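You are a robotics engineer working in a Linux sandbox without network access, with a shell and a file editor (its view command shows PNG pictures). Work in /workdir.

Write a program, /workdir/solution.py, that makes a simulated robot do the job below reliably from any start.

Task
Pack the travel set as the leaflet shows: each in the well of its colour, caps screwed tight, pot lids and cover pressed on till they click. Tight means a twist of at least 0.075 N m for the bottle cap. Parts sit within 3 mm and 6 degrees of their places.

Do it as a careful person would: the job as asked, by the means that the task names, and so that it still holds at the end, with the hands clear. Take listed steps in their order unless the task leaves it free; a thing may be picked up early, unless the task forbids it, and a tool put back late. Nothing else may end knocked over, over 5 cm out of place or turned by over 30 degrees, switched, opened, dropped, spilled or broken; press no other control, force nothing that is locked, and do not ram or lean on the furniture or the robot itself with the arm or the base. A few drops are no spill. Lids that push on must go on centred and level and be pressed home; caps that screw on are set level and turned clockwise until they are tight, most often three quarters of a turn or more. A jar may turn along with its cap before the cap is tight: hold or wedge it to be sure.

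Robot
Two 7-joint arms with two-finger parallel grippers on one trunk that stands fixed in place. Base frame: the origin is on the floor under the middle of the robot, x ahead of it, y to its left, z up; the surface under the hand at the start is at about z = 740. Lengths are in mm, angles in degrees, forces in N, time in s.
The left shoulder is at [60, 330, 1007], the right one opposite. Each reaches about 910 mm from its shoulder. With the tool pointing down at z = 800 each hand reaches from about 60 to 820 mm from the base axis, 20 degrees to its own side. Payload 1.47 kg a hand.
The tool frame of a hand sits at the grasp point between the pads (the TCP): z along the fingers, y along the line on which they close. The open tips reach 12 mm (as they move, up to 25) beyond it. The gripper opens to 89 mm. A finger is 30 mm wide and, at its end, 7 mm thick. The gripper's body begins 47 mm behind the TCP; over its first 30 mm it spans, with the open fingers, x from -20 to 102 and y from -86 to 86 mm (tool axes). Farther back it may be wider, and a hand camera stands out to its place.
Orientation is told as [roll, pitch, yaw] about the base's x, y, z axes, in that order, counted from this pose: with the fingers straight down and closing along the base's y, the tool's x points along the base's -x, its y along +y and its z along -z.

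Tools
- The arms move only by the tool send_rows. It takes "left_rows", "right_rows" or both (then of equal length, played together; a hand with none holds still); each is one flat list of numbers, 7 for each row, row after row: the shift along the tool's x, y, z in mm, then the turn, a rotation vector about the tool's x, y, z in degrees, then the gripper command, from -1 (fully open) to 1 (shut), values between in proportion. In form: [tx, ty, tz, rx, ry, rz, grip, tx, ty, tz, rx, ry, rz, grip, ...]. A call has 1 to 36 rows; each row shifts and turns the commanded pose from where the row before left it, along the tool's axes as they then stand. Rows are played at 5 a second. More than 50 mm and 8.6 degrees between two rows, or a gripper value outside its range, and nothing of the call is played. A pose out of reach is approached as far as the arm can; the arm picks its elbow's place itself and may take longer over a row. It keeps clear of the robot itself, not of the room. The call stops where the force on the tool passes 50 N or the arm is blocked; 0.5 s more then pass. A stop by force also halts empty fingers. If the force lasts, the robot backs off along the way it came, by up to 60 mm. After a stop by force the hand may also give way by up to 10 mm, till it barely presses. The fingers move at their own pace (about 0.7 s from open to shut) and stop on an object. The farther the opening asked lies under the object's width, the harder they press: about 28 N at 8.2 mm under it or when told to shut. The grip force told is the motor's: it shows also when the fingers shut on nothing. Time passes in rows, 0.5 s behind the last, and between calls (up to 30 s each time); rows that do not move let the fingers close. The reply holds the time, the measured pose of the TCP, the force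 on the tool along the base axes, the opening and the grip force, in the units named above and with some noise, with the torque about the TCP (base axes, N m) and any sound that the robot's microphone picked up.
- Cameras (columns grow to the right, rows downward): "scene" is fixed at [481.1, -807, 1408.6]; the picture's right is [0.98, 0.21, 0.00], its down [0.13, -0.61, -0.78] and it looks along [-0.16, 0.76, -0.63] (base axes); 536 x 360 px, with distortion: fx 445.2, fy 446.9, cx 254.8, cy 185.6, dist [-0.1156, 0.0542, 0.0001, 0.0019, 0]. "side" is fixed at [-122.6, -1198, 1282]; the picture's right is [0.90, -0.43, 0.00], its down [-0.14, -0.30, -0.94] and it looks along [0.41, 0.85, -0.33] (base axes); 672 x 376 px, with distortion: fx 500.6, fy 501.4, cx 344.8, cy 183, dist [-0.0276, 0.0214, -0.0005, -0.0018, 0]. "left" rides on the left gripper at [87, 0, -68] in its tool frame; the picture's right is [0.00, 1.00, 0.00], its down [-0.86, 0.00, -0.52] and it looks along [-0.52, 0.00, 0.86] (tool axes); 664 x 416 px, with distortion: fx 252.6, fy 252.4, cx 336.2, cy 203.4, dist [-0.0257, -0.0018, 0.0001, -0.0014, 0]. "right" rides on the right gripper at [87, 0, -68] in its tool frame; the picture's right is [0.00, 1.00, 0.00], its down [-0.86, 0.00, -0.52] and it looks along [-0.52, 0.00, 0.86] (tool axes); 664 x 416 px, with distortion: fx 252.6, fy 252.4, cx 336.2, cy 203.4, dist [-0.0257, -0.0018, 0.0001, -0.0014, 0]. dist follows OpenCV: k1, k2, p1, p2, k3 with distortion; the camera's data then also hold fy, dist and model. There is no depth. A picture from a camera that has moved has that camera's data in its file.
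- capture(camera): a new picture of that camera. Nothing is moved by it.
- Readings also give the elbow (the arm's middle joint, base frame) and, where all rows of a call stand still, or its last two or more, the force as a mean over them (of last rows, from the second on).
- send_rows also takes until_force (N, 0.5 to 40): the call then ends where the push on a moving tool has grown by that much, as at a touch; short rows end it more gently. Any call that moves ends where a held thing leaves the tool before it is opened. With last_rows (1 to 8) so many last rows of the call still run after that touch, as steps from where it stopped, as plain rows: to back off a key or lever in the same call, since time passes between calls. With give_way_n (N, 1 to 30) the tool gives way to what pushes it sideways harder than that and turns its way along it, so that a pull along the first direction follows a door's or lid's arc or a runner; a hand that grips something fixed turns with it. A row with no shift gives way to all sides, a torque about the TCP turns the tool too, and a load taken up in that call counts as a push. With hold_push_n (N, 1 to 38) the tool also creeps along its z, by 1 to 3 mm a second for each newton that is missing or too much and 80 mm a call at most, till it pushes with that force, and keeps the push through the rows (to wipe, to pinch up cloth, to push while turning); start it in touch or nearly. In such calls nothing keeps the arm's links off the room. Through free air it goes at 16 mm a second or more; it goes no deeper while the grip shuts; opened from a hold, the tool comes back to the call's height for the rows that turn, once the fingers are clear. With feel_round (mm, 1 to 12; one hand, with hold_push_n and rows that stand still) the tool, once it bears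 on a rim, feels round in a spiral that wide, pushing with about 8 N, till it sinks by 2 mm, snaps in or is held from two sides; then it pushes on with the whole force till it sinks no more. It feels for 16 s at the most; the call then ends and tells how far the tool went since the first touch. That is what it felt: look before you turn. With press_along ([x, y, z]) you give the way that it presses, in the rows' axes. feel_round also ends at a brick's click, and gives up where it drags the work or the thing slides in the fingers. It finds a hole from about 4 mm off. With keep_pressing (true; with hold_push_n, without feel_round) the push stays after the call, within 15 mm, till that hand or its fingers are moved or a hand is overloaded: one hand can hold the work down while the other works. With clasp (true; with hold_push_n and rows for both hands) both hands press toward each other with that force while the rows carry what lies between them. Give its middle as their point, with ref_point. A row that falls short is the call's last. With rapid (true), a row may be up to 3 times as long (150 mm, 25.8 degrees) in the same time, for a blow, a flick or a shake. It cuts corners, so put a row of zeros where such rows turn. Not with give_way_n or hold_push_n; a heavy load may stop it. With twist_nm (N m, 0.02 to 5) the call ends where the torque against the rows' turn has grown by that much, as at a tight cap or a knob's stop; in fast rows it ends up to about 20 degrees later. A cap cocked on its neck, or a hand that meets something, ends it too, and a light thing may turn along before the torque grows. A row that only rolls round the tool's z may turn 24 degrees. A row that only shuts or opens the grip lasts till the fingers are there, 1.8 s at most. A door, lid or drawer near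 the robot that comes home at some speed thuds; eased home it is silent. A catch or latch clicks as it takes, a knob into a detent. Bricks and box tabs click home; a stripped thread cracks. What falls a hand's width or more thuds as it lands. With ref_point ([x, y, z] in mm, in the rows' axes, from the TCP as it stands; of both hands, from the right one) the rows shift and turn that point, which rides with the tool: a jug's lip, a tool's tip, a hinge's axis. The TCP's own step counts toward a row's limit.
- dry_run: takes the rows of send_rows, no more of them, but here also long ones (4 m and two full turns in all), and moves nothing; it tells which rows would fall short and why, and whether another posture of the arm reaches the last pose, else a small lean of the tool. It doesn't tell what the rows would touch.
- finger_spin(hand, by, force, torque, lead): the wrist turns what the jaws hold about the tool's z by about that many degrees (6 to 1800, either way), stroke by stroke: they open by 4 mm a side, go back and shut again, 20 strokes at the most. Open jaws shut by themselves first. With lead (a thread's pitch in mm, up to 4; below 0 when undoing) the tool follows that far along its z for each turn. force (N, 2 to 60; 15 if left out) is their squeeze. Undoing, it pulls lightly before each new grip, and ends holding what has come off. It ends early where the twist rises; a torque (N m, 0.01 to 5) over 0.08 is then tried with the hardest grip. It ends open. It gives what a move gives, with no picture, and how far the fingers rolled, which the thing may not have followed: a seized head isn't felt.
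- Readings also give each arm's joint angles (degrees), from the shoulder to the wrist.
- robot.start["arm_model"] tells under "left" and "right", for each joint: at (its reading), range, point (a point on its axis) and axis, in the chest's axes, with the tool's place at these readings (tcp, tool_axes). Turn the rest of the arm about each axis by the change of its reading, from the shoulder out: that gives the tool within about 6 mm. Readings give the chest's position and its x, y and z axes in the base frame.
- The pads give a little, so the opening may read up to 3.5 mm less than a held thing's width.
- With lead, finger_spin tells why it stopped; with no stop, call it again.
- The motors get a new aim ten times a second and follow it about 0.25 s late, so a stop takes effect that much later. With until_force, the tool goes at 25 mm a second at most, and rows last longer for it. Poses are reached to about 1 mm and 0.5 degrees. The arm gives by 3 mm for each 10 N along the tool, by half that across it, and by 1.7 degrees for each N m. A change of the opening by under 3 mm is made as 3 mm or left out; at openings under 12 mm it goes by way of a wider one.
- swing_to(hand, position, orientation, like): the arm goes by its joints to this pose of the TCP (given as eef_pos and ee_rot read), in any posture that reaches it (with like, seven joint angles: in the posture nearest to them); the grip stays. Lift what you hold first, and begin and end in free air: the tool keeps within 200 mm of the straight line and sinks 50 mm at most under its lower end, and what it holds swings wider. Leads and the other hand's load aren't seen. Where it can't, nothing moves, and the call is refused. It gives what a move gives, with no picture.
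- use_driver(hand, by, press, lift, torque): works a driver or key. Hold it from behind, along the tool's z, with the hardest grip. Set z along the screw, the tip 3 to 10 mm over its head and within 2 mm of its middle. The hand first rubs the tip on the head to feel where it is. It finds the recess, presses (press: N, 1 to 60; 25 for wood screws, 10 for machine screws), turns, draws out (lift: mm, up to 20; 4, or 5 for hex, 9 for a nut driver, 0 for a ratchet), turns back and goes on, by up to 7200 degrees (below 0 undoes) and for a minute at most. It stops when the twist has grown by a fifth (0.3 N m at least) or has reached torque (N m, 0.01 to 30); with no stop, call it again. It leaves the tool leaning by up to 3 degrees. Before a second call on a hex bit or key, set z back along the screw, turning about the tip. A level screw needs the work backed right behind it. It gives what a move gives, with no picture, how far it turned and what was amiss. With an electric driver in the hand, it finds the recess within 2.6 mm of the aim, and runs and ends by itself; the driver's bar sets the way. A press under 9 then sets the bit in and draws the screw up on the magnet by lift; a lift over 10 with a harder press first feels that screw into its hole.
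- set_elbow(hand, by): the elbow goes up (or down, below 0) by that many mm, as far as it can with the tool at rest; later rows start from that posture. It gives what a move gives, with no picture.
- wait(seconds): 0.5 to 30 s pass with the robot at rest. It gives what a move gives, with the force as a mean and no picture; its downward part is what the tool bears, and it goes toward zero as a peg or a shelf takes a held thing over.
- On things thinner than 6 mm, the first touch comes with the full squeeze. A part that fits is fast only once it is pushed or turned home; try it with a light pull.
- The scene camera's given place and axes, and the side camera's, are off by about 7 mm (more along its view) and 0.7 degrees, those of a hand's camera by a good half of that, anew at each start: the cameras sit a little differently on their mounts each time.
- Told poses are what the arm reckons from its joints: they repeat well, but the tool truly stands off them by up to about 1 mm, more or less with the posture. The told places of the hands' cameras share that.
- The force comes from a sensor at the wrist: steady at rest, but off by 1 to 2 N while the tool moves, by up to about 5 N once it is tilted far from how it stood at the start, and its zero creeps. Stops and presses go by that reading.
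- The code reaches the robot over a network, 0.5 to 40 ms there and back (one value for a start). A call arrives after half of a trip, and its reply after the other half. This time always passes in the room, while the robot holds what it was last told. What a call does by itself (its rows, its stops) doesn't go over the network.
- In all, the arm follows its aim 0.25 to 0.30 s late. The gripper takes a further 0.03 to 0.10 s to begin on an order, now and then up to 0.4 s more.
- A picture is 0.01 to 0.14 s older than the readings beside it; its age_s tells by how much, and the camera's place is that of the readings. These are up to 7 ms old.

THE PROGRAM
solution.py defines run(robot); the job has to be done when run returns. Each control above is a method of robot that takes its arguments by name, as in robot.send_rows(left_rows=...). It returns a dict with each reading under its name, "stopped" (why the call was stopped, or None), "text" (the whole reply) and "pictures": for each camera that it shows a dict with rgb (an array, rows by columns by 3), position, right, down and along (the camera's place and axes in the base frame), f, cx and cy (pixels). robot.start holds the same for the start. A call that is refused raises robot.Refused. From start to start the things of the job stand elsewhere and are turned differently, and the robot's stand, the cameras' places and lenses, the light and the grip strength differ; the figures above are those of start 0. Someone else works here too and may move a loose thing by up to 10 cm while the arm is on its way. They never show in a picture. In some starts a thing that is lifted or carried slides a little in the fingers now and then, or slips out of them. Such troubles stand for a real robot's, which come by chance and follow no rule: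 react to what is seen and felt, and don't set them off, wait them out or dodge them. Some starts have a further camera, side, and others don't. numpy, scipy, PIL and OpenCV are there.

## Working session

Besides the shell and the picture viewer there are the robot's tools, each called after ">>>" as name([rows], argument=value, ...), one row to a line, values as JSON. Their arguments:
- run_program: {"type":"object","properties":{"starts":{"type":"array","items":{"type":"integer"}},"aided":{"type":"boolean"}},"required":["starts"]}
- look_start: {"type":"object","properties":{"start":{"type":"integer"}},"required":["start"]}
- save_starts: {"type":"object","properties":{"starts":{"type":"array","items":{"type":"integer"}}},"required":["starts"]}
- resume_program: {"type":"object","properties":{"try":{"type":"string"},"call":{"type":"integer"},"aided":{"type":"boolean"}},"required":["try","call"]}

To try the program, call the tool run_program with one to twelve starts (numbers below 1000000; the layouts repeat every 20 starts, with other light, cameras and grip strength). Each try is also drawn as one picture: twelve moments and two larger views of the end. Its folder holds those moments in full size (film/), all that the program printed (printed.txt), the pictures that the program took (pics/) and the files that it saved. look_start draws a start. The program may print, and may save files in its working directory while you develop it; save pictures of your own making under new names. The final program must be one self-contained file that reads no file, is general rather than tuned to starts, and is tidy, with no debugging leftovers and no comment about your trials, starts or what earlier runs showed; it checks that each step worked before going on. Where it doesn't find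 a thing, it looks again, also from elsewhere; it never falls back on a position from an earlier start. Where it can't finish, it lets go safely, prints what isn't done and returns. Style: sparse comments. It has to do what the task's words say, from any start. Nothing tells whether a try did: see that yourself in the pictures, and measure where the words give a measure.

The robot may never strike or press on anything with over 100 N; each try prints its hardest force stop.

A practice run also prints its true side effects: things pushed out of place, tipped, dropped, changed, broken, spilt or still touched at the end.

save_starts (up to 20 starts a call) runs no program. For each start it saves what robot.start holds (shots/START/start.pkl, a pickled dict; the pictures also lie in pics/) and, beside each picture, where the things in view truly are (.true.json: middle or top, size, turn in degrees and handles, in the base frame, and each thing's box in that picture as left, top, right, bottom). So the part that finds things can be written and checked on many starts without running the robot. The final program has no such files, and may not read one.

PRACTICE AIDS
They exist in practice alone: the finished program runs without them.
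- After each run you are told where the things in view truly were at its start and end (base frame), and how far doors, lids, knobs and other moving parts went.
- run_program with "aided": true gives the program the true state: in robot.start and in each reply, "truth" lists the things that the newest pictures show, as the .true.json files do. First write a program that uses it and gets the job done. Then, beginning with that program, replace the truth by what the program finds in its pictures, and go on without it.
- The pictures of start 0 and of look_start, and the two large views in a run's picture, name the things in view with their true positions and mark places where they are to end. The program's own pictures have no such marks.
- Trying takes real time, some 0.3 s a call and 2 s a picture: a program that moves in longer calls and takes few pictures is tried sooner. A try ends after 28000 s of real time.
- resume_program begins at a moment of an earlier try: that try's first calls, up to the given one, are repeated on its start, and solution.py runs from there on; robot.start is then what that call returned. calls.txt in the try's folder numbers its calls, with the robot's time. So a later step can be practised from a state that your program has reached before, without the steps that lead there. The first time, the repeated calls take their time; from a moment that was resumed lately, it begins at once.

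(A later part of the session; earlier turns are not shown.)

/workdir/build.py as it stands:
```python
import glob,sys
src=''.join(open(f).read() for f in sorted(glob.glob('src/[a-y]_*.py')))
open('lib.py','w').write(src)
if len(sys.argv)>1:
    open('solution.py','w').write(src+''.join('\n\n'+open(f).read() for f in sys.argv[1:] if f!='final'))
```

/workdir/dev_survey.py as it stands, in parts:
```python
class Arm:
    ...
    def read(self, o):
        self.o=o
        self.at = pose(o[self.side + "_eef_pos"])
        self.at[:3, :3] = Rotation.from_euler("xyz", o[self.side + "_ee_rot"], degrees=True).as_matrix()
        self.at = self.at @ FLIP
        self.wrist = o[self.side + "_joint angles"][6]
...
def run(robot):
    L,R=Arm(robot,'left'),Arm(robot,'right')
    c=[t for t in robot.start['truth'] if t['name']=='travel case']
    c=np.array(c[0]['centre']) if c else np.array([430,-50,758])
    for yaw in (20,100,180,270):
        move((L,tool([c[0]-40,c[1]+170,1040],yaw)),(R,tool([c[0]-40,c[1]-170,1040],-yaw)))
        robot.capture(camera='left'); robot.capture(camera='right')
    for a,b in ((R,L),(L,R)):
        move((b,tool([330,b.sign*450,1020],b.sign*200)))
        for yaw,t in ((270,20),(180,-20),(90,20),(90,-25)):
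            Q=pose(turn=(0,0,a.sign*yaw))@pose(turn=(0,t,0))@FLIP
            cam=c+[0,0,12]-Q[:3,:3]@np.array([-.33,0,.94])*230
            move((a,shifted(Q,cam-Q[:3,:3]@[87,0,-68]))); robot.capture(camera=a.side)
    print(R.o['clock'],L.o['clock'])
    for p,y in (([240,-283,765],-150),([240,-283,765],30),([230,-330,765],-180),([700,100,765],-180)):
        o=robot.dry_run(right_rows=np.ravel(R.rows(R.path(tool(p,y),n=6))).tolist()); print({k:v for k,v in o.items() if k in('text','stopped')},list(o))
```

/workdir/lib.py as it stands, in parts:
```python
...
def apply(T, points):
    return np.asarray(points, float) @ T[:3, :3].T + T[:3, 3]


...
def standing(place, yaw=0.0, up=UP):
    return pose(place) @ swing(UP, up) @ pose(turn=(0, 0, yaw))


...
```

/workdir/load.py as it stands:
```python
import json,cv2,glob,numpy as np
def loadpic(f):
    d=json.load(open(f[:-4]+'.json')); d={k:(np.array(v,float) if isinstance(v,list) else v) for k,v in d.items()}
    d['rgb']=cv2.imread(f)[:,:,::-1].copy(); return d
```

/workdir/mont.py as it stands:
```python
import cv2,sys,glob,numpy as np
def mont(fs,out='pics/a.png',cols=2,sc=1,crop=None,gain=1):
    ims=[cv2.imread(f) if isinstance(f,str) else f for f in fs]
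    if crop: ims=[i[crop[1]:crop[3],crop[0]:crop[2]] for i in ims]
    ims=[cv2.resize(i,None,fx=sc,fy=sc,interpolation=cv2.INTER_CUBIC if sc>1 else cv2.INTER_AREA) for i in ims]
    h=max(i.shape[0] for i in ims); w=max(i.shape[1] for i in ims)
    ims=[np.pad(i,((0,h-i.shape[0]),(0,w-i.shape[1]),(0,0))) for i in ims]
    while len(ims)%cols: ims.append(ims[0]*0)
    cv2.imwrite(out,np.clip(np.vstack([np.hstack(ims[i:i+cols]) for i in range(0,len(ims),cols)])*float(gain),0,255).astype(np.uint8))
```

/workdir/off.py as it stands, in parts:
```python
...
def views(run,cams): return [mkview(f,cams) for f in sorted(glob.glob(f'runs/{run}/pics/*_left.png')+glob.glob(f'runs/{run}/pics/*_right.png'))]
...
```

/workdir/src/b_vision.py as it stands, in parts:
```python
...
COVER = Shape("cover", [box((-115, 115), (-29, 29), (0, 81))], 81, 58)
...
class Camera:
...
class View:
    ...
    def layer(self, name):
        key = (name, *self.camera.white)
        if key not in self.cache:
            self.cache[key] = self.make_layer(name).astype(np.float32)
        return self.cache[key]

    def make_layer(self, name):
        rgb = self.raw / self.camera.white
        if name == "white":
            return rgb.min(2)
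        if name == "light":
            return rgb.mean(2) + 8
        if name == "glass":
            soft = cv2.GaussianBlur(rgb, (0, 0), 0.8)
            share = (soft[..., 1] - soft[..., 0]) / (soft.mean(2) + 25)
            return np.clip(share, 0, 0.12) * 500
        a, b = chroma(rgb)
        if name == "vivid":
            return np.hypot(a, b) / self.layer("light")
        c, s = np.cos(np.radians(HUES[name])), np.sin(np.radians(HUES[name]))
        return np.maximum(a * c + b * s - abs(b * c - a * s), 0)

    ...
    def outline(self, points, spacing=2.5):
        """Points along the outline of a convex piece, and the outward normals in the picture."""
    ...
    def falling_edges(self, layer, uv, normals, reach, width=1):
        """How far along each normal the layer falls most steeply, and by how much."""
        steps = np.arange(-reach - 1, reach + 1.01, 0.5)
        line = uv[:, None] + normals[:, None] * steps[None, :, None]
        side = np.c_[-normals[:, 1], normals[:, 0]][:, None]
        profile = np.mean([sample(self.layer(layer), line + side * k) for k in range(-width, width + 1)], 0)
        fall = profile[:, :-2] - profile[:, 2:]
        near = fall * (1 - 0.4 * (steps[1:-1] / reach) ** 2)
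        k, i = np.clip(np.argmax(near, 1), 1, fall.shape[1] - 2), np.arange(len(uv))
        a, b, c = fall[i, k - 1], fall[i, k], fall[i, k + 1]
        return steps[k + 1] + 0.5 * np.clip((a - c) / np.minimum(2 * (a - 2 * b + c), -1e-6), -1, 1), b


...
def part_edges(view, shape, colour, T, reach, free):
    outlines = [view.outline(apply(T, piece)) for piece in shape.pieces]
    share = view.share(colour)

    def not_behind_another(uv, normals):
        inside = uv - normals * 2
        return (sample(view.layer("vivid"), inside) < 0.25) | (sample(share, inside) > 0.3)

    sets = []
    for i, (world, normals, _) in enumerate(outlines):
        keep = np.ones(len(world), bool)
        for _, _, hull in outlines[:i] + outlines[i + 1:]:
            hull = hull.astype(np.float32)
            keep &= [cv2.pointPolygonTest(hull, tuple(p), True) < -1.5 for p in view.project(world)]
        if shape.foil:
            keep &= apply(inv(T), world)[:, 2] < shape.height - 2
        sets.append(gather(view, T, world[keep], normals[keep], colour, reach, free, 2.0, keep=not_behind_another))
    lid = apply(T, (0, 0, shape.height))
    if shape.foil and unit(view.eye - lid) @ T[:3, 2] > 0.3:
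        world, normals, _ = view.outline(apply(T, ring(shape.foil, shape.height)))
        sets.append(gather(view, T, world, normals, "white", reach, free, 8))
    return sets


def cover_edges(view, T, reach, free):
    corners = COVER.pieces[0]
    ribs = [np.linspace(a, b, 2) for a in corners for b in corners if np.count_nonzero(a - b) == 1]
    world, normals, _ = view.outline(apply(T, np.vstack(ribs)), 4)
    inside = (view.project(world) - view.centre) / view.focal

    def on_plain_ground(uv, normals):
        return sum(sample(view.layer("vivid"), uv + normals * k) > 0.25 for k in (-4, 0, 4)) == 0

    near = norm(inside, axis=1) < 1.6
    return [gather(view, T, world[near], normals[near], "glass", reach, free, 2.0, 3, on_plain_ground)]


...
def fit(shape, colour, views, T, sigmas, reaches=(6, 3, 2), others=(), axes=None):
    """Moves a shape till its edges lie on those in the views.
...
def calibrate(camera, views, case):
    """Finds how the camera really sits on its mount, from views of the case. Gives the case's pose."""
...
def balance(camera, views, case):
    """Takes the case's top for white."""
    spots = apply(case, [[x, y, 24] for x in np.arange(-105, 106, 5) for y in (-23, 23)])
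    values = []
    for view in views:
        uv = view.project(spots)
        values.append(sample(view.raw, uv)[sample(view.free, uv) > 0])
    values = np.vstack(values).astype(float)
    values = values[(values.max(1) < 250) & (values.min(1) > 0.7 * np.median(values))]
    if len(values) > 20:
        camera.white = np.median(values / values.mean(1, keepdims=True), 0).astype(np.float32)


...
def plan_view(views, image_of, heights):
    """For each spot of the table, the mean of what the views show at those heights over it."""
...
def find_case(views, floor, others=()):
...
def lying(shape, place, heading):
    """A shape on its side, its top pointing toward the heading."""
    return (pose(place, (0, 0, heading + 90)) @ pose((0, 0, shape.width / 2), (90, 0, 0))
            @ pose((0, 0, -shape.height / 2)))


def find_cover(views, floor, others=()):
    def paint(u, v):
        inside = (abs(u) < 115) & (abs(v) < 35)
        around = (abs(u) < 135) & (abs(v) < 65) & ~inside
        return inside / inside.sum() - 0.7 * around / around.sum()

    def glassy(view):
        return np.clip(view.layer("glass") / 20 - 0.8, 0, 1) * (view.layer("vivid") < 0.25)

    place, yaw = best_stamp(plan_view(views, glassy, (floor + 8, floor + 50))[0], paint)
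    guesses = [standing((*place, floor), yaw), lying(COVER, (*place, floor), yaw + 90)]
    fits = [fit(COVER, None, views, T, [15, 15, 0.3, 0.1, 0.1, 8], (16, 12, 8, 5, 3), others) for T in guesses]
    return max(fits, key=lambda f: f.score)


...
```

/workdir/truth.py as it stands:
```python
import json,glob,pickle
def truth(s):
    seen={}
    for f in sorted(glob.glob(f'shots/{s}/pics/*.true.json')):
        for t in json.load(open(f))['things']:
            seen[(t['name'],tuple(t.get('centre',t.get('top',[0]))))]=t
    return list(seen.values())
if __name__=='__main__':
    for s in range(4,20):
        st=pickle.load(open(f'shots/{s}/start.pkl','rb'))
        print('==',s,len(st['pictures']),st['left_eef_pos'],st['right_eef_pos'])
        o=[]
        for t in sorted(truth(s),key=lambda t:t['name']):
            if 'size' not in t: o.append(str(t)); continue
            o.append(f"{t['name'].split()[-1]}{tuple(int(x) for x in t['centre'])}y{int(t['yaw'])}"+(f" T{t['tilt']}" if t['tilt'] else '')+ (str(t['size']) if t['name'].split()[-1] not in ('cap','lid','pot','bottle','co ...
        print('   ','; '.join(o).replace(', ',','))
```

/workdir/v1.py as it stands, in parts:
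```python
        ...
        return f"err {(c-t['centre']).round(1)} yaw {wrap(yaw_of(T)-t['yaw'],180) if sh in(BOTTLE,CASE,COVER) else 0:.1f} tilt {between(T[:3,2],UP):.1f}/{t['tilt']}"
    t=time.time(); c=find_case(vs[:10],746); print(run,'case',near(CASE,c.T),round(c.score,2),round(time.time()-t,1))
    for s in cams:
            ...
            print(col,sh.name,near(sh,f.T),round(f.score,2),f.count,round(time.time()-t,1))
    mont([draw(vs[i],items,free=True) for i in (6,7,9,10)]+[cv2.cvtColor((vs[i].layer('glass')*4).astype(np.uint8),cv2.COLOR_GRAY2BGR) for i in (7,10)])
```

View /workdir/pics/a.png

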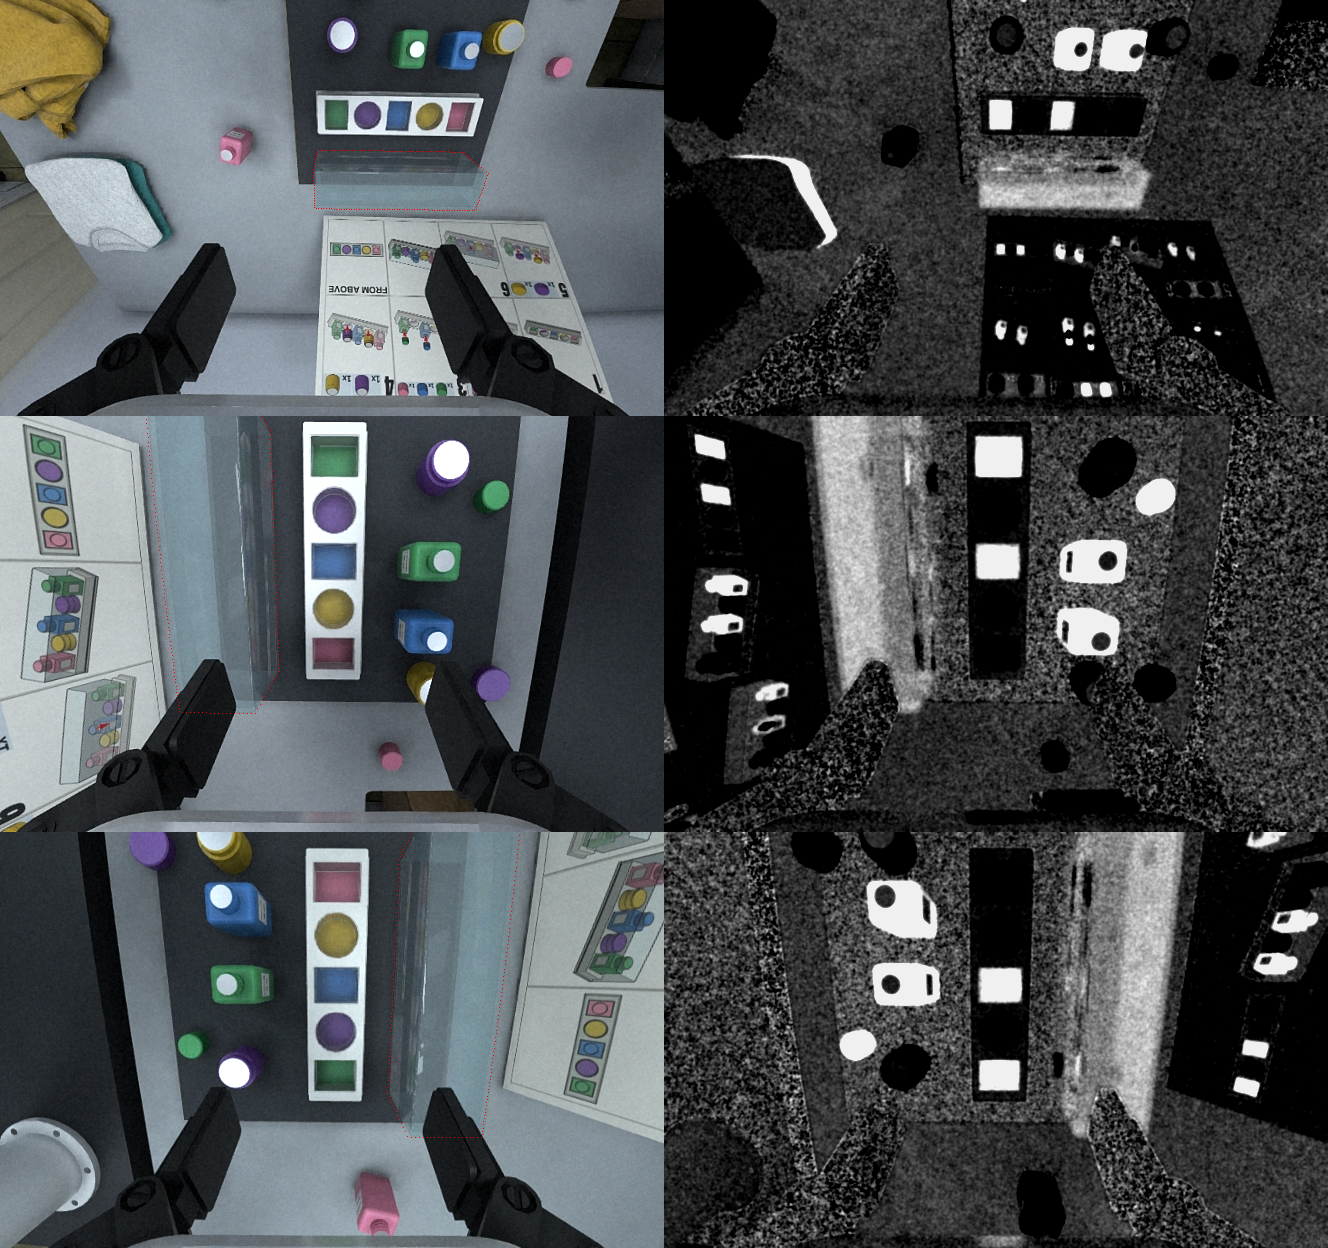

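```bash
cd /workdir && python - <<'E'
import re
p='src/b_vision.py'; s=open(p).read()
s=s.replace('''        if name == "glass":
            soft = cv2.GaussianBlur(rgb, (0, 0), 0.8)
            share = (soft[..., 1] - soft[..., 0]) / (soft.mean(2) + 25)
            return np.clip(share, 0, 0.12) * 500
''','''        if name == "tint":
            return np.clip(rgb[..., 1] - rgb[..., 0] - 0.02 * self.layer("light"), -2, 12)
        if name == "glass":
            return 4 * self.layer("tint") + np.minimum(self.layer("light"), 75)
''')
s=s.replace('''        fall = profile[:, :-2] - profile[:, 2:]
''','''        if width > 1:
            profile = cv2.GaussianBlur(profile, (int(reach) | 1, 1), 0)
        fall = profile[:, :-2] - profile[:, 2:]
''')
s=s.replace('''        camera.white = np.median(values / values.mean(1, keepdims=True), 0).astype(np.float32)''','''        level = values.mean(1, keepdims=True)
        camera.white = (np.median(values / level, 0) * np.median(level) / 180).astype(np.float32)''')
s=s.replace('''    corners = COVER.pieces[0]
    ribs = [np.linspace(a, b, 2) for a in corners for b in corners if np.count_nonzero(a - b) == 1]
    world, normals, _ = view.outline(apply(T, np.vstack(ribs)), 4)
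''','''    world, normals, _ = view.outline(apply(T, COVER.pieces[0]), 4)
''')
s=s.replace('''"glass", reach, free, 2.0, 3, on_plain_ground)]''','''"glass" if reach < 7 else "tint", reach, free,
                   1.5 if reach < 7 else 0.2, 5, on_plain_ground)]''')
s=s.replace('''np.clip(view.layer("glass") / 20 - 0.8, 0, 1) * (view.layer("vivid") < 0.25)''','''np.clip(view.layer("tint") / view.layer("light") * 20, -0.5, 1.5) * (view.layer("vivid") < 0.25)''')
s=s.replace('''    guesses = [standing((*place, floor), yaw), lying(COVER, (*place, floor), yaw + 90)]
    fits = [fit(COVER, None, views, T, [15, 15, 0.3, 0.1, 0.1, 8], (16, 12, 8, 5, 3), others) for T in guesses]
''','''    guesses = [standing((*place, floor), yaw), lying(COVER, (*place, floor), yaw + 90)]
    fits = [fit(COVER, None, views, T, [15, 15, 0.3, 0.1, 0.1, 8], (24, 16, 10, 5, 3), others) for T in guesses]
''')
s=s.replace('''        keep = np.ones(len(world), bool)
''','''        keep = np.ones(len(world), bool)
''')
# outline stations are spread evenly in space between hull corners; normals from the corners
open(p,'w').write(s)
p='v1.py'; s=open(p).read()
s=s.replace("(vs[i].layer('glass')*4)","np.clip(vs[i].layer('glass')*2,0,255)")
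open(p,'w').write(s)
p='dev_survey.py'; s=open(p).read()
s=s.replace("(20,100,180,270)","(100,180,270)").replace("[c[0]-40,c[1]+170,1040]","[400,130,1040]").replace("[c[0]-40,c[1]-170,1040]","[400,-210,1040]").replace("((270,20),(180,-20),(90,20),(90,-25))","((270,20),(180,10),(90,20),(90,-20))")
s=s[:s.index("    for p,y in ((")]+"    for a in (L,R): print(a.o[a.side+'_joint angles'])\n"
open(p,'w').write(s)
E
python build.py dev_survey.py && python v1.py 011_start0 011_start2 | grep -E "cover|left|right"
```

```text
left err [ 1.1 -0.6 -0.3] yaw -0.4 tilt 0.0/0 0.95 [ 2.5 -1.4 -4.9] [-0.07 -0.12 -0.07] [0.94 1.   1.02] 0.5
right err [-0.1 -0.2 -0.2] yaw -0.4 tilt 0.0/0 0.97 [2.8 4.  0.3] [-0.13 -0.05 -0.15] [0.96 1.01 1.04] 0.7
cover err [ 16.8  -1.2 -14.2] yaw -2.8 tilt 90.1/0 0.37 2.1
left err [ 0.1  0.9 -0.2] yaw 0.1 tilt 0.0/0 0.95 [ 0.1 -0.8  2.2] [-0.1  -0.15  0.24] [0.91 0.91 0.94] 0.5
right err [-0.1  1.1 -0.2] yaw -0.0 tilt 0.0/0 0.97 [-0.4 -1.2 -0.9] [-0.33  0.05 -0.19] [1.02 1.05 1.09] 0.7
cover err [ 0.1  1.6 -1.1] yaw -0.2 tilt 89.8/90 0.86 1.7
```

>>> run_program(starts=[5,8,9,10,13,17], aided=true)

```text
start 5: the program ran to its end; ended at 42 s after 27 calls; force stops 0; side effects: none; picture: runs/012_start5/film.png
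truly, at the start (base frame, mm): travel case middle [453.0, -115.0, 758.0], turned -90.0 degrees; travel bottle middle [358.0, -330.0, 774.0], turned 98.0 degrees; cream pot middle [342.0, 96.0, 757.0], turned -135.0 degrees; travel bottle middle [377.0, -179.0, 780.0], turned -139.0 degrees; cream pot middle [477.0, -367.0, 757.0], turned 154.0 degrees; travel bottle middle [373.0, -115.0, 780.0], turned -90.0 degrees; bottle cap middle [369.0, 19.0, 754.0], turned -35.0 degrees; pot lid middle [301.0, -155.0, 752.0], turned 151.0 degrees; bottle cap middle [284.0, -245.0, 754.0], turned -117.0 degrees; pot lid middle [310.0, -55.0, 752.0], turned -90.0 degrees; bottle cap middle [381.0, -43.0, 754.0], turned -61.0 degrees; case cover middle [565.0, -161.0, 775.0], turned -83.0 degrees; black work board middle [428.0, -115.0, 743.0], turned -90.0 degrees; travel leaflet middle [749.0, -176.0, 873.0], turned -86.0 degrees; yellow t-shirt middle [382.0, -602.0, 763.0], its own corners (two of the hem, then the upper outer ends) [[293.0, -622.0, 742.0], [363.0, -681.0, 755.0], [437.0, -690.0, 751.0], [347.0, -501.0, 741.0]], the middle of its top edge [489.0, -635.0, 754.0], 24% lying open; folded white t-shirt middle [618.0, -614.0, 770.0], turned -89.0 degrees
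truly, at the end (base frame, mm): travel case middle [453.0, -115.0, 758.0], turned -90.0 degrees; travel bottle middle [358.0, -330.0, 774.0], turned 98.0 degrees; cream pot middle [342.0, 96.0, 757.0], turned -135.0 degrees; travel bottle middle [377.0, -179.0, 780.0], turned -139.0 degrees; cream pot middle [477.0, -367.0, 757.0], turned 154.0 degrees; travel bottle middle [373.0, -115.0, 780.0], turned -90.0 degrees; bottle cap middle [369.0, 19.0, 754.0], turned -35.0 degrees; pot lid middle [301.0, -155.0, 752.0], turned 151.0 degrees; bottle cap middle [284.0, -245.0, 754.0], turned -117.0 degrees; pot lid middle [310.0, -55.0, 752.0], turned -90.0 degrees; bottle cap middle [381.0, -43.0, 754.0], turned -61.0 degrees; case cover middle [565.0, -161.0, 775.0], turned -83.0 degrees; black work board middle [428.0, -115.0, 743.0], turned -90.0 degrees; yellow t-shirt middle [382.0, -602.0, 763.0], its own corners (two of the hem, then the upper outer ends) [[293.0, -622.0, 742.0], [363.0, -681.0, 755.0], [437.0, -690.0, 751.0], [347.0, -501.0, 741.0]], the middle of its top edge [489.0, -635.0, 754.0], 24% lying open; travel leaflet middle [749.0, -176.0, 873.0], turned -86.0 degrees; folded white t-shirt middle [618.0, -614.0, 770.0], turned -89.0 degrees
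 -115.          914.02101422] 180.0 clock: 36.8
left_eef_pos: [415.0, -109.6, 913.9]
left_ee_rot: [0.2, 9.9, 179.3]
left_contact_force: [0.2, 0.3, 0.8]
left_moment: [-0.04, 0.04, -0.01]
left_grip_width: 88.8
left_finger_force: 0.1
left_joint angles: [12.8, 23.0, 46.5, 105.5, -30.1, 55.9, 71.9]
left_elbow: [196.1, 260.0, 1262.0]
right_eef_pos: [330.1, -449.8, 1020.1]
right_ee_rot: [0.0, -0.1, 160.2]
right_contact_force: [0.0, 0.1, 0.1]
right_moment: [-0.01, -0.01, 0.0]
right_grip_width: 88.8
right_finger_force: 0.1
right_joint angles: [-31.7, -36.5, 6.0, 140.2, 3.7, 76.2, -7.9]
right_elbow: [-49.9, -256.0, 1274.0]
left joints allow a turn about the tool's z of: [260.0, -110.0]
chest position: [0.1, 0.1, 1007.0]
chest axes: [[1.0, 0.0, 0.0], [0.0, 1.0, 0.0], [0.0, 0.0, 1.0]]
short left [453.         -53.88202667 905.46602281] 90.0 clock: 39.9
left_eef_pos: [452.8, -49.1, 905.4]
left_ee_rot: [0.4, 20.2, 89.6]
left_contact_force: [-0.1, 0.1, 0.3]
left_moment: [-0.01, -0.02, 0.0]
left_grip_width: 88.8
left_finger_force: 0.0
left_joint angles: [-30.4, 36.4, 76.8, 118.2, -29.7, 42.0, -30.7]
left_elbow: [244.0, 379.0, 1235.9]
right_eef_pos: [330.1, -449.8, 1020.1]
right_ee_rot: [0.0, -0.1, 160.2]
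right_contact_force: [0.2, 0.1, 0.0]
right_moment: [-0.02, 0.03, 0.0]
right_grip_width: 88.8
right_finger_force: 0.1
right_joint angles: [-31.7, -36.5, 6.0, 140.2, 3.7, 76.2, -7.9]
right_elbow: [-49.9, -256.0, 1274.0]
left joints allow a turn about the tool's z of: [160.0, -240.0]
chest position: [0.1, 0.1, 1007.0]
chest axes: [[1.0, 0.0, 0.0], [0.0, 1.0, 0.0], [0.0, 0.0, 1.0]]
short left [ 453.         -155.25679715  913.05886999] 90.0 clock: 42.2
left_eef_pos: [451.4, -150.4, 912.4]
left_ee_rot: [0.0, -19.8, 89.5]
left_contact_force: [-0.1, 0.3, 0.4]
left_moment: [-0.05, -0.01, 0.0]
left_grip_width: 88.8
left_finger_force: 0.1
left_joint angles: [38.0, 58.0, 43.9, 46.0, -43.8, 104.2, -23.2]
left_elbow: [249.3, 135.9, 1130.0]
right_eef_pos: [329.8, -450.2, 1020.1]
right_ee_rot: [0.0, -0.1, 160.2]
right_contact_force: [0.1, 0.2, 0.2]
right_moment: [-0.03, 0.02, -0.01]
right_grip_width: 88.8
right_finger_force: 0.1
right_joint angles: [-31.7, -36.5, 5.9, 140.2, 3.7, 76.2, -8.0]
right_elbow: [-49.9, -256.0, 1274.0]
left joints allow a turn about the tool's z of: [150.0, -210.0]
chest position: [0.1, 0.1, 1007.0]
chest axes: [[1.0, 0.0, 0.0], [0.0, 1.0, 0.0], [0.0, 0.0, 1.0]]
29.9 42.2
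[38.0, 58.0, 43.9, 46.0, -43.8, 104.2, -23.2]
[-31.7, -36.5, 5.9, 140.2, 3.7, 76.3, -7.9]

start 8: the program ran to its end; ended at 43 s after 27 calls; force stops 0; side effects: none; picture: runs/012_start8/film.png
truly, at the start (base frame, mm): travel case middle [453.0, -65.0, 758.0], turned -90.0 degrees; travel bottle middle [496.0, -286.0, 774.0], turned 93.0 degrees; cream pot middle [355.0, 12.0, 763.0], turned -76.0 degrees; travel bottle middle [341.0, -112.0, 780.0], turned 81.0 degrees; cream pot middle [343.0, -202.0, 763.0], turned 111.0 degrees; travel bottle middle [400.0, -279.0, 774.0], turned 34.0 degrees; bottle cap middle [289.0, -283.0, 748.0], turned -179.0 degrees; pot lid middle [313.0, 146.0, 746.0], turned -21.0 degrees; bottle cap middle [294.0, -187.0, 754.0], turned 93.0 degrees; pot lid middle [302.0, -16.0, 752.0], turned 87.0 degrees; bottle cap middle [444.0, 142.0, 748.0], turned -112.0 degrees; case cover middle [562.0, -33.0, 775.0], turned 91.0 degrees; black work board middle [428.0, -65.0, 743.0], turned -90.0 degrees; yellow t-shirt middle [382.0, -552.0, 763.0], its own corners (two of the hem, then the upper outer ends) [[293.0, -572.0, 742.0], [363.0, -631.0, 755.0], [438.0, -640.0, 751.0], [347.0, -451.0, 741.0]], the middle of its top edge [489.0, -585.0, 754.0], 24% lying open; folded white t-shirt middle [618.0, -564.0, 770.0], turned -89.0 degrees; folded teal t-shirt middle [624.0, -558.0, 750.0], turned -91.0 degrees
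truly, at the end (base frame, mm): travel case middle [453.0, -65.0, 758.0], turned -90.0 degrees; travel bottle middle [496.0, -286.0, 774.0], turned 93.0 degrees; cream pot middle [355.0, 12.0, 763.0], turned -76.0 degrees; travel bottle middle [341.0, -112.0, 780.0], turned 81.0 degrees; cream pot middle [343.0, -202.0, 763.0], turned 111.0 degrees; travel bottle middle [400.0, -279.0, 774.0], turned 34.0 degrees; bottle cap middle [289.0, -283.0, 748.0], turned -179.0 degrees; pot lid middle [313.0, 146.0, 746.0], turned -21.0 degrees; bottle cap middle [294.0, -187.0, 754.0], turned 93.0 degrees; pot lid middle [302.0, -16.0, 752.0], turned 87.0 degrees; bottle cap middle [444.0, 142.0, 748.0], turned -112.0 degrees; case cover middle [562.0, -33.0, 775.0], turned 91.0 degrees; black work board middle [428.0, -65.0, 743.0], turned -90.0 degrees; yellow t-shirt middle [382.0, -552.0, 763.0], its own corners (two of the hem, then the upper outer ends) [[293.0, -572.0, 742.0], [363.0, -631.0, 755.0], [438.0, -640.0, 751.0], [347.0, -451.0, 741.0]], the middle of its top edge [489.0, -585.0, 754.0], 24% lying open; travel leaflet middle [767.0, -61.0, 873.0], turned -84.0 degrees; folded white t-shirt middle [618.0, -564.0, 770.0], turned -89.0 degrees
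30.4 42.7
[28.9, 47.0, 41.7, 65.7, -37.5, 96.0, -22.2]
[-28.6, -36.6, 3.5, 140.2, 2.2, 76.4, -6.5]

start 9: the program ran to its end; ended at 39 s after 27 calls; force stops 0; side effects: none; picture: runs/012_start9/film.png
truly, at the start (base frame, mm): travel case middle [466.0, 44.0, 758.0], turned -90.0 degrees; travel bottle middle [373.0, -75.0, 780.0], turned -90.0 degrees; cream pot middle [344.0, 124.0, 763.0], turned 35.0 degrees; travel bottle middle [319.0, -138.0, 780.0], turned -175.0 degrees; cream pot middle [479.0, -172.0, 762.0], turned -176.0 degrees; travel bottle middle [378.0, 19.0, 780.0], turned -48.0 degrees; bottle cap middle [287.0, 178.0, 748.0], turned -89.0 degrees; pot lid middle [310.0, -15.0, 752.0], turned -90.0 degrees; bottle cap middle [311.0, -250.0, 748.0], turned -5.0 degrees; pot lid middle [310.0, 45.0, 752.0], turned -90.0 degrees; bottle cap middle [310.0, -75.0, 754.0], turned -90.0 degrees; case cover middle [540.0, -15.0, 786.0], turned -90.0 degrees; black work board middle [428.0, -15.0, 743.0], turned -90.0 degrees; travel leaflet middle [733.0, -72.0, 873.0], turned -84.0 degrees
truly, at the end (base frame, mm): travel case middle [466.0, 44.0, 758.0], turned -90.0 degrees; travel bottle middle [373.0, -75.0, 780.0], turned -90.0 degrees; cream pot middle [344.0, 124.0, 763.0], turned 35.0 degrees; travel bottle middle [319.0, -138.0, 780.0], turned -175.0 degrees; cream pot middle [479.0, -172.0, 762.0], turned -176.0 degrees; travel bottle middle [378.0, 19.0, 780.0], turned -48.0 degrees; bottle cap middle [287.0, 178.0, 748.0], turned -89.0 degrees; pot lid middle [310.0, -15.0, 752.0], turned -90.0 degrees; bottle cap middle [311.0, -250.0, 748.0], turned -5.0 degrees; pot lid middle [310.0, 45.0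, 752.0], turned -90.0 degrees; bottle cap middle [310.0, -75.0, 754.0], turned -90.0 degrees; case cover middle [540.0, -15.0, 786.0], turned -90.0 degrees; black work board middle [428.0, -15.0, 743.0], turned -90.0 degrees; yellow t-shirt middle [382.0, -502.0, 763.0], its own corners (two of the hem, then the upper outer ends) [[293.0, -522.0, 742.0], [363.0, -581.0, 755.0], [437.0, -590.0, 751.0], [347.0, -401.0, 741.0]], the middle of its top edge [489.0, -535.0, 754.0], 24% lying open; travel leaflet middle [733.0, -72.0, 873.0], turned -84.0 degrees; folded white t-shirt middle [618.0, -514.0, 770.0], turned -89.0 degrees
27.0 38.8
[26.2, 25.0, 22.8, 93.6, -23.1, 79.6, -34.0]
[-8.9, -37.5, -11.8, 140.4, -7.2, 76.7, 3.5]

start 10: the program ran to its end; ended at 40 s after 27 calls; force stops 0; side effects: none; picture: runs/012_start10/film.png
truly, at the start (base frame, mm): travel case middle [507.0, -50.0, 758.0], turned -87.0 degrees; travel bottle middle [414.0, -286.0, 774.0], turned 162.0 degrees; cream pot middle [523.0, 121.0, 757.0], turned -50.0 degrees; travel bottle middle [594.0, -257.0, 774.0], turned -120.0 degrees; cream pot middle [422.0, -114.0, 763.0], turned -129.0 degrees; travel bottle middle [380.0, -51.0, 780.0], turned 126.0 degrees; bottle cap middle [327.0, 132.0, 748.0], turned 158.0 degrees; pot lid middle [420.0, 49.0, 752.0], turned -166.0 degrees; bottle cap middle [367.0, -188.0, 754.0], turned 97.0 degrees; pot lid middle [334.0, 26.0, 752.0], turned 97.0 degrees; bottle cap middle [335.0, -142.0, 752.0], turned -115.0 degrees; case cover middle [594.0, -46.0, 786.0], turned -87.0 degrees; black work board middle [482.0, -52.0, 743.0], turned -87.0 degrees
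truly, at the end (base frame, mm): travel case middle [507.0, -50.0, 758.0], turned -87.0 degrees; travel bottle middle [414.0, -286.0, 774.0], turned 162.0 degrees; cream pot middle [523.0, 121.0, 757.0], turned -50.0 degrees; travel bottle middle [594.0, -257.0, 774.0], turned -120.0 degrees; cream pot middle [422.0, -114.0, 763.0], turned -129.0 degrees; travel bottle middle [380.0, -51.0, 780.0], turned 126.0 degrees; bottle cap middle [327.0, 132.0, 748.0], turned 158.0 degrees; pot lid middle [420.0, 49.0, 752.0], turned -166.0 degrees; bottle cap middle [367.0, -188.0, 754.0], turned 97.0 degrees; pot lid middle [334.0, 26.0, 752.0], turned 97.0 degrees; bottle cap middle [335.0, -142.0, 752.0], turned -115.0 degrees; case cover middle [594.0, -46.0, 786.0], turned -87.0 degrees; black work board middle [482.0, -52.0, 743.0], turned -87.0 degrees; yellow t-shirt middle [432.0, -552.0, 763.0], its own corners (two of the hem, then the upper outer ends) [[343.0, -572.0, 742.0], [413.0, -631.0, 755.0], [488.0, -640.0, 751.0], [397.0, -451.0, 741.0]], the middle of its top edge [539.0, -585.0, 754.0], 24% lying open; travel leaflet middle [811.0, -57.0, 873.0], turned -95.0 degrees; folded white t-shirt middle [668.0, -564.0, 770.0], turned -89.0 degrees
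27.0 39.8
[31.8, 51.1, 34.1, 54.9, -36.5, 97.5, -30.1]
[-5.7, -37.8, -14.1, 140.1, -8.7, 76.9, 4.9]

start 13: the program ran to its end; ended at 39 s after 27 calls; force stops 0; side effects: none; picture: runs/012_start13/film.png
truly, at the start (base frame, mm): travel case middle [447.0, -9.0, 758.0], turned -90.0 degrees; travel bottle middle [345.0, -249.0, 774.0], turned -141.0 degrees; cream pot middle [331.0, 199.0, 757.0], turned -168.0 degrees; travel bottle middle [366.0, 50.0, 780.0], turned -90.0 degrees; cream pot middle [416.0, -171.0, 761.0], turned -162.0 degrees; travel bottle middle [371.0, -35.0, 780.0], turned -14.0 degrees; bottle cap middle [272.0, 48.0, 753.0], turned 84.0 degrees; pot lid middle [329.0, 108.0, 752.0], turned -102.0 degrees; bottle cap middle [272.0, -116.0, 753.0], turned -42.0 degrees; pot lid middle [451.0, 191.0, 746.0], turned -121.0 degrees; bottle cap middle [304.0, -70.0, 754.0], turned -90.0 degrees; case cover middle [534.0, -9.0, 786.0], turned -90.0 degrees; black work board middle [422.0, -10.0, 743.0], turned -90.0 degrees; travel leaflet middle [725.0, -131.0, 873.0], turned -103.0 degrees; yellow t-shirt middle [382.0, -502.0, 763.0], its own corners (two of the hem, then the upper outer ends) [[293.0, -522.0, 742.0], [363.0, -581.0, 755.0], [437.0, -590.0, 751.0], [347.0, -401.0, 741.0]], the middle of its top edge [489.0, -535.0, 754.0], 24% lying open
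truly, at the end (base frame, mm): travel case middle [447.0, -9.0, 758.0], turned -90.0 degrees; travel bottle middle [345.0, -249.0, 774.0], turned -141.0 degrees; cream pot middle [331.0, 199.0, 757.0], turned -168.0 degrees; travel bottle middle [366.0, 50.0, 780.0], turned -90.0 degrees; cream pot middle [416.0, -171.0, 761.0], turned -162.0 degrees; travel bottle middle [371.0, -35.0, 780.0], turned -14.0 degrees; bottle cap middle [272.0, 48.0, 753.0], turned 84.0 degrees; pot lid middle [329.0, 108.0, 752.0], turned -102.0 degrees; bottle cap middle [272.0, -116.0, 753.0], turned -42.0 degrees; pot lid middle [451.0, 191.0, 746.0], turned -121.0 degrees; bottle cap middle [304.0, -70.0, 754.0], turned -90.0 degrees; case cover middle [534.0, -9.0, 786.0], turned -90.0 degrees; black work board middle [422.0, -10.0, 743.0], turned -90.0 degrees; yellow t-shirt middle [382.0, -502.0, 763.0], its own corners (two of the hem, then the upper outer ends) [[293.0, -522.0, 742.0], [363.0, -581.0, 755.0], [437.0, -590.0, 751.0], [347.0, -401.0, 741.0]], the middle of its top edge [489.0, -535.0, 754.0], 24% lying open; travel leaflet middle [725.0, -131.0, 873.0], turned -103.0 degrees; folded white t-shirt middle [618.0, -514.0, 770.0], turned -89.0 degrees
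26.5 38.7
[25.1, 32.9, 33.4, 84.8, -28.4, 85.7, -26.4]
[0.4, -39.0, -18.6, 140.0, -12.0, 77.8, 8.2]

start 17: the program ran to its end; ended at 39 s after 27 calls; force stops 0; side effects: none; picture: runs/012_start17/film.png
truly, at the start (base frame, mm): travel case middle [403.0, -115.0, 758.0], turned -90.0 degrees; travel bottle middle [274.0, -347.0, 774.0], turned 146.0 degrees; cream pot middle [366.0, 50.0, 761.0], turned 124.0 degrees; travel bottle middle [323.0, -55.0, 780.0], turned -90.0 degrees; cream pot middle [355.0, -326.0, 757.0], turned -138.0 degrees; travel bottle middle [323.0, -115.0, 780.0], turned -90.0 degrees; bottle cap middle [450.0, 42.0, 753.0], turned -175.0 degrees; pot lid middle [260.0, -115.0, 752.0], turned -90.0 degrees; bottle cap middle [248.0, -193.0, 754.0], turned -113.0 degrees; pot lid middle [274.0, 82.0, 746.0], turned -65.0 degrees; bottle cap middle [228.0, -54.0, 753.0], turned -110.0 degrees; case cover middle [490.0, -115.0, 786.0], turned -90.0 degrees; black work board middle [378.0, -115.0, 743.0], turned -90.0 degrees; travel leaflet middle [707.0, -59.0, 873.0], turned -109.0 degrees
truly, at the end (base frame, mm): travel case middle [403.0, -115.0, 758.0], turned -90.0 degrees; travel bottle middle [274.0, -347.0, 774.0], turned 146.0 degrees; cream pot middle [366.0, 50.0, 761.0], turned 124.0 degrees; travel bottle middle [323.0, -55.0, 780.0], turned -90.0 degrees; cream pot middle [355.0, -326.0, 757.0], turned -138.0 degrees; travel bottle middle [323.0, -115.0, 780.0], turned -90.0 degrees; bottle cap middle [450.0, 42.0, 753.0], turned -175.0 degrees; pot lid middle [260.0, -115.0, 752.0], turned -90.0 degrees; bottle cap middle [248.0, -193.0, 754.0], turned -113.0 degrees; pot lid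 middle [274.0, 82.0, 746.0], turned -65.0 degrees; bottle cap middle [228.0, -54.0, 753.0], turned -110.0 degrees; case cover middle [490.0, -115.0, 786.0], turned -90.0 degrees; black work board middle [378.0, -115.0, 743.0], turned -90.0 degrees; yellow t-shirt middle [332.0, -602.0, 763.0], its own corners (two of the hem, then the upper outer ends) [[243.0, -622.0, 742.0], [313.0, -681.0, 755.0], [388.0, -690.0, 751.0], [297.0, -501.0, 741.0]], the middle of its top edge [439.0, -635.0, 754.0], 24% lying open; travel leaflet middle [707.0, -59.0, 873.0], turned -109.0 degrees; folded white t-shirt middle [568.0, -614.0, 770.0], turned -89.0 degrees
26.6 39.0
[38.2, 50.3, 40.0, 58.8, -36.2, 99.1, -17.5]
[21.4, -45.6, -32.9, 139.1, -23.2, 82.1, 20.3]
```

```bash
cd /workdir && sed -i 's/find_case(vs\[:10\]/find_case(vs[:8]/' v1.py && python v1.py 012_start5 012_start8 012_start9 012_start10 012_start13 012_start17 | awk '{ if ($0 ~ /case|left|right|cover/) print; else if ($0 ~ /err/) { s=$(NF-2); if (s<0.86 || $0 ~ /\/[1-9]/) print } }'
```

```text
012_start5 case err [-0.2  1.  -0. ] yaw 0.2 tilt 0.0/0 0.61 0.3
left err [-0.4  0.2 -0. ] yaw 0.1 tilt 0.0/0 0.94 [-2.3  1.  -6.3] [-0.26  0.23  0.32] [1.09 1.14 1.11] 0.4
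right err [ 0.3 -0.1 -0.1] yaw 0.0 tilt 0.0/0 0.97 [-0.9 -0.3 -0.5] [ 0.16  0.3  -0.01] [0.95 0.97 0.94] 0.6
cover err [-6.3 -7.4 12.9] yaw 0.1 tilt 0.3/90 0.6 1.9
012_start8 case err [-0.7  0.1  0. ] yaw 0.0 tilt 0.0/0 0.62 0.3
left err [-0.5  0.2 -0.1] yaw 0.1 tilt 0.0/0 0.96 [-0.   0.8 -2.2] [ 0.31  0.13 -0.2 ] [1.17 1.2  1.2 ] 0.5
right err [-0.2 -0.3 -0.1] yaw -0.0 tilt 0.0/0 0.96 [ 1.6 -1.  -2.7] [ 0.35 -0.27  0.39] [1.24 1.26 1.26] 0.6
cover err [-0.1  0.6 -1.5] yaw -0.4 tilt 89.9/90 0.9 1.7
012_start9 case err [2.8 0.3 0. ] yaw 0.2 tilt 0.0/0 0.51 0.3
left err [ 0.4 -0.2 -0.1] yaw -0.1 tilt 0.0/0 0.97 [-0.6 -1.3  4. ] [0.12 0.34 0.18] [0.95 1.02 1.03] 0.4
right err [ 0.2  0.6 -0.1] yaw 0.2 tilt 0.0/0 0.94 [ 3.   3.5 -2.8] [-0.24  0.07  0.07] [0.93 0.94 0.92] 0.6
cover err [ 0.8 -0.3 -0.9] yaw 0.0 tilt 0.3/0 0.77 1.6
purple pot err [ 0.2 -0.7 -0.7] yaw 0.0 tilt 2.3/20 0.5 349 5.2
012_start10 case err [ 0.  -0.1 -0. ] yaw -0.2 tilt 0.0/0 0.46 0.3
left err [ 0.1 -1.4 -0.1] yaw 0.0 tilt 0.0/0 0.92 [0.8 4.  0.5] [ 0.03 -0.02 -0.06] [1.03 1.05 1.07] 0.4
right err [ 0.2 -0.4 -0.2] yaw 0.1 tilt 0.0/0 0.93 [  0.9  -0.8 -12.4] [-0.13  0.32 -0.26] [1.07 1.08 1.11] 0.6
cover err [ 31.5 -10.4 -11.5] yaw -9.0 tilt 90.0/0 0.25 1.6
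yellow pot err [-0.3 -1.2  0.7] yaw 0.0 tilt 3.1/0 0.8 536 3.3
blue bottle err [-0.1 -0.5  0.9] yaw -2.8 tilt 1.0/0 0.8 576 4.2
green cap err [ 0.5 -0.6  0.4] yaw 0.0 tilt 18.5/22 0.93 452 6.4
012_start13 case err [2.9 2.7 0. ] yaw 0.9 tilt 0.0/0 0.52 0.3
left err [ 0.5  0.1 -0.1] yaw 0.5 tilt 0.0/0 0.95 [-2.7  1.1 -2. ] [-0.36  0.27  0.33] [1.13 1.16 1.12] 0.4
right err [ 1.3 -0.1 -0. ] yaw 0.2 tilt 0.0/0 0.95 [ 1.4 -3.5  6.6] [0.09 0.06 0.3 ] [1.15 1.16 1.11] 0.6
cover err [ 32.6   1.5 -13.2] yaw -11.8 tilt 89.9/0 0.25 1.6
pink cap err [1.5 0.7 0.1] yaw 0.0 tilt 26.3/29 0.99 444 2.8
blue cap err [ 1.3 -0.1 -0.7] yaw 0.0 tilt 21.5/24 1.0 411 4.9
purple pot err [ 0.9 -0.  -0.6] yaw 0.0 tilt 11.5/15 0.83 545 5.4
012_start17 case err [-0.7  3.7 -0. ] yaw -0.3 tilt 0.0/0 0.5 0.3
left err [ 0.7 -0.3 -0.1] yaw -0.1 tilt 0.0/0 0.94 [ 1.4 -0.2 -5.1] [-0.34  0.17 -0.16] [1.   1.03 1.01] 0.5
right err [ 0.7  0.4 -0.1] yaw 0.2 tilt 0.0/0 0.95 [-0.8  3.   3.6] [ 0.05 -0.22 -0.34] [0.85 0.87 0.86] 0.7
cover err [ 12.2 -11.9 -14.2] yaw 1.0 tilt 89.7/0 0.38 1.7
pink cap err [ 0.6 -1.4 -0.1] yaw 0.0 tilt 19.4/23 0.97 346 2.6
yellow pot err [ 0.5  0.1 -0.8] yaw 0.0 tilt 9.8/12 0.83 557 3.1
green cap err [ 1.5  0.1 -0.1] yaw 0.0 tilt 22.8/25 0.99 418 6.5
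```

```bash
cd /workdir && cat > prep.py <<'E'
from off import *
def prep(run,n=None):
    cams={'left':Camera(),'right':Camera()}; vs=views(run,cams)[:n]
    c=find_case(vs[:8],746)
    for s in cams:
        w=[v for v in vs if v.side==s]; k=calibrate(cams[s],w,c.T); balance(cams[s],w,k.T)
    return cams,vs,k.T
E
cat > v2.py <<'E'
from prep import *
ims=[]
for run in ('011_start0','012_start5','012_start10','012_start13','012_start17'):
    cams,vs,case=prep(run)
    def glassy(view):
        return np.clip(view.layer("tint") / view.layer("light") * 20, -0.5, 1.5) * (view.layer("vivid") < 0.25)
    a=plan_view(vs,glassy,(754,796))[0]
    ims.append(cv2.cvtColor(np.clip(a*200+30,0,255).astype(np.uint8),cv2.COLOR_GRAY2BGR))
mont(ims,cols=3,sc=1.3)
E
python v2.py
```

```text
(no output)
```

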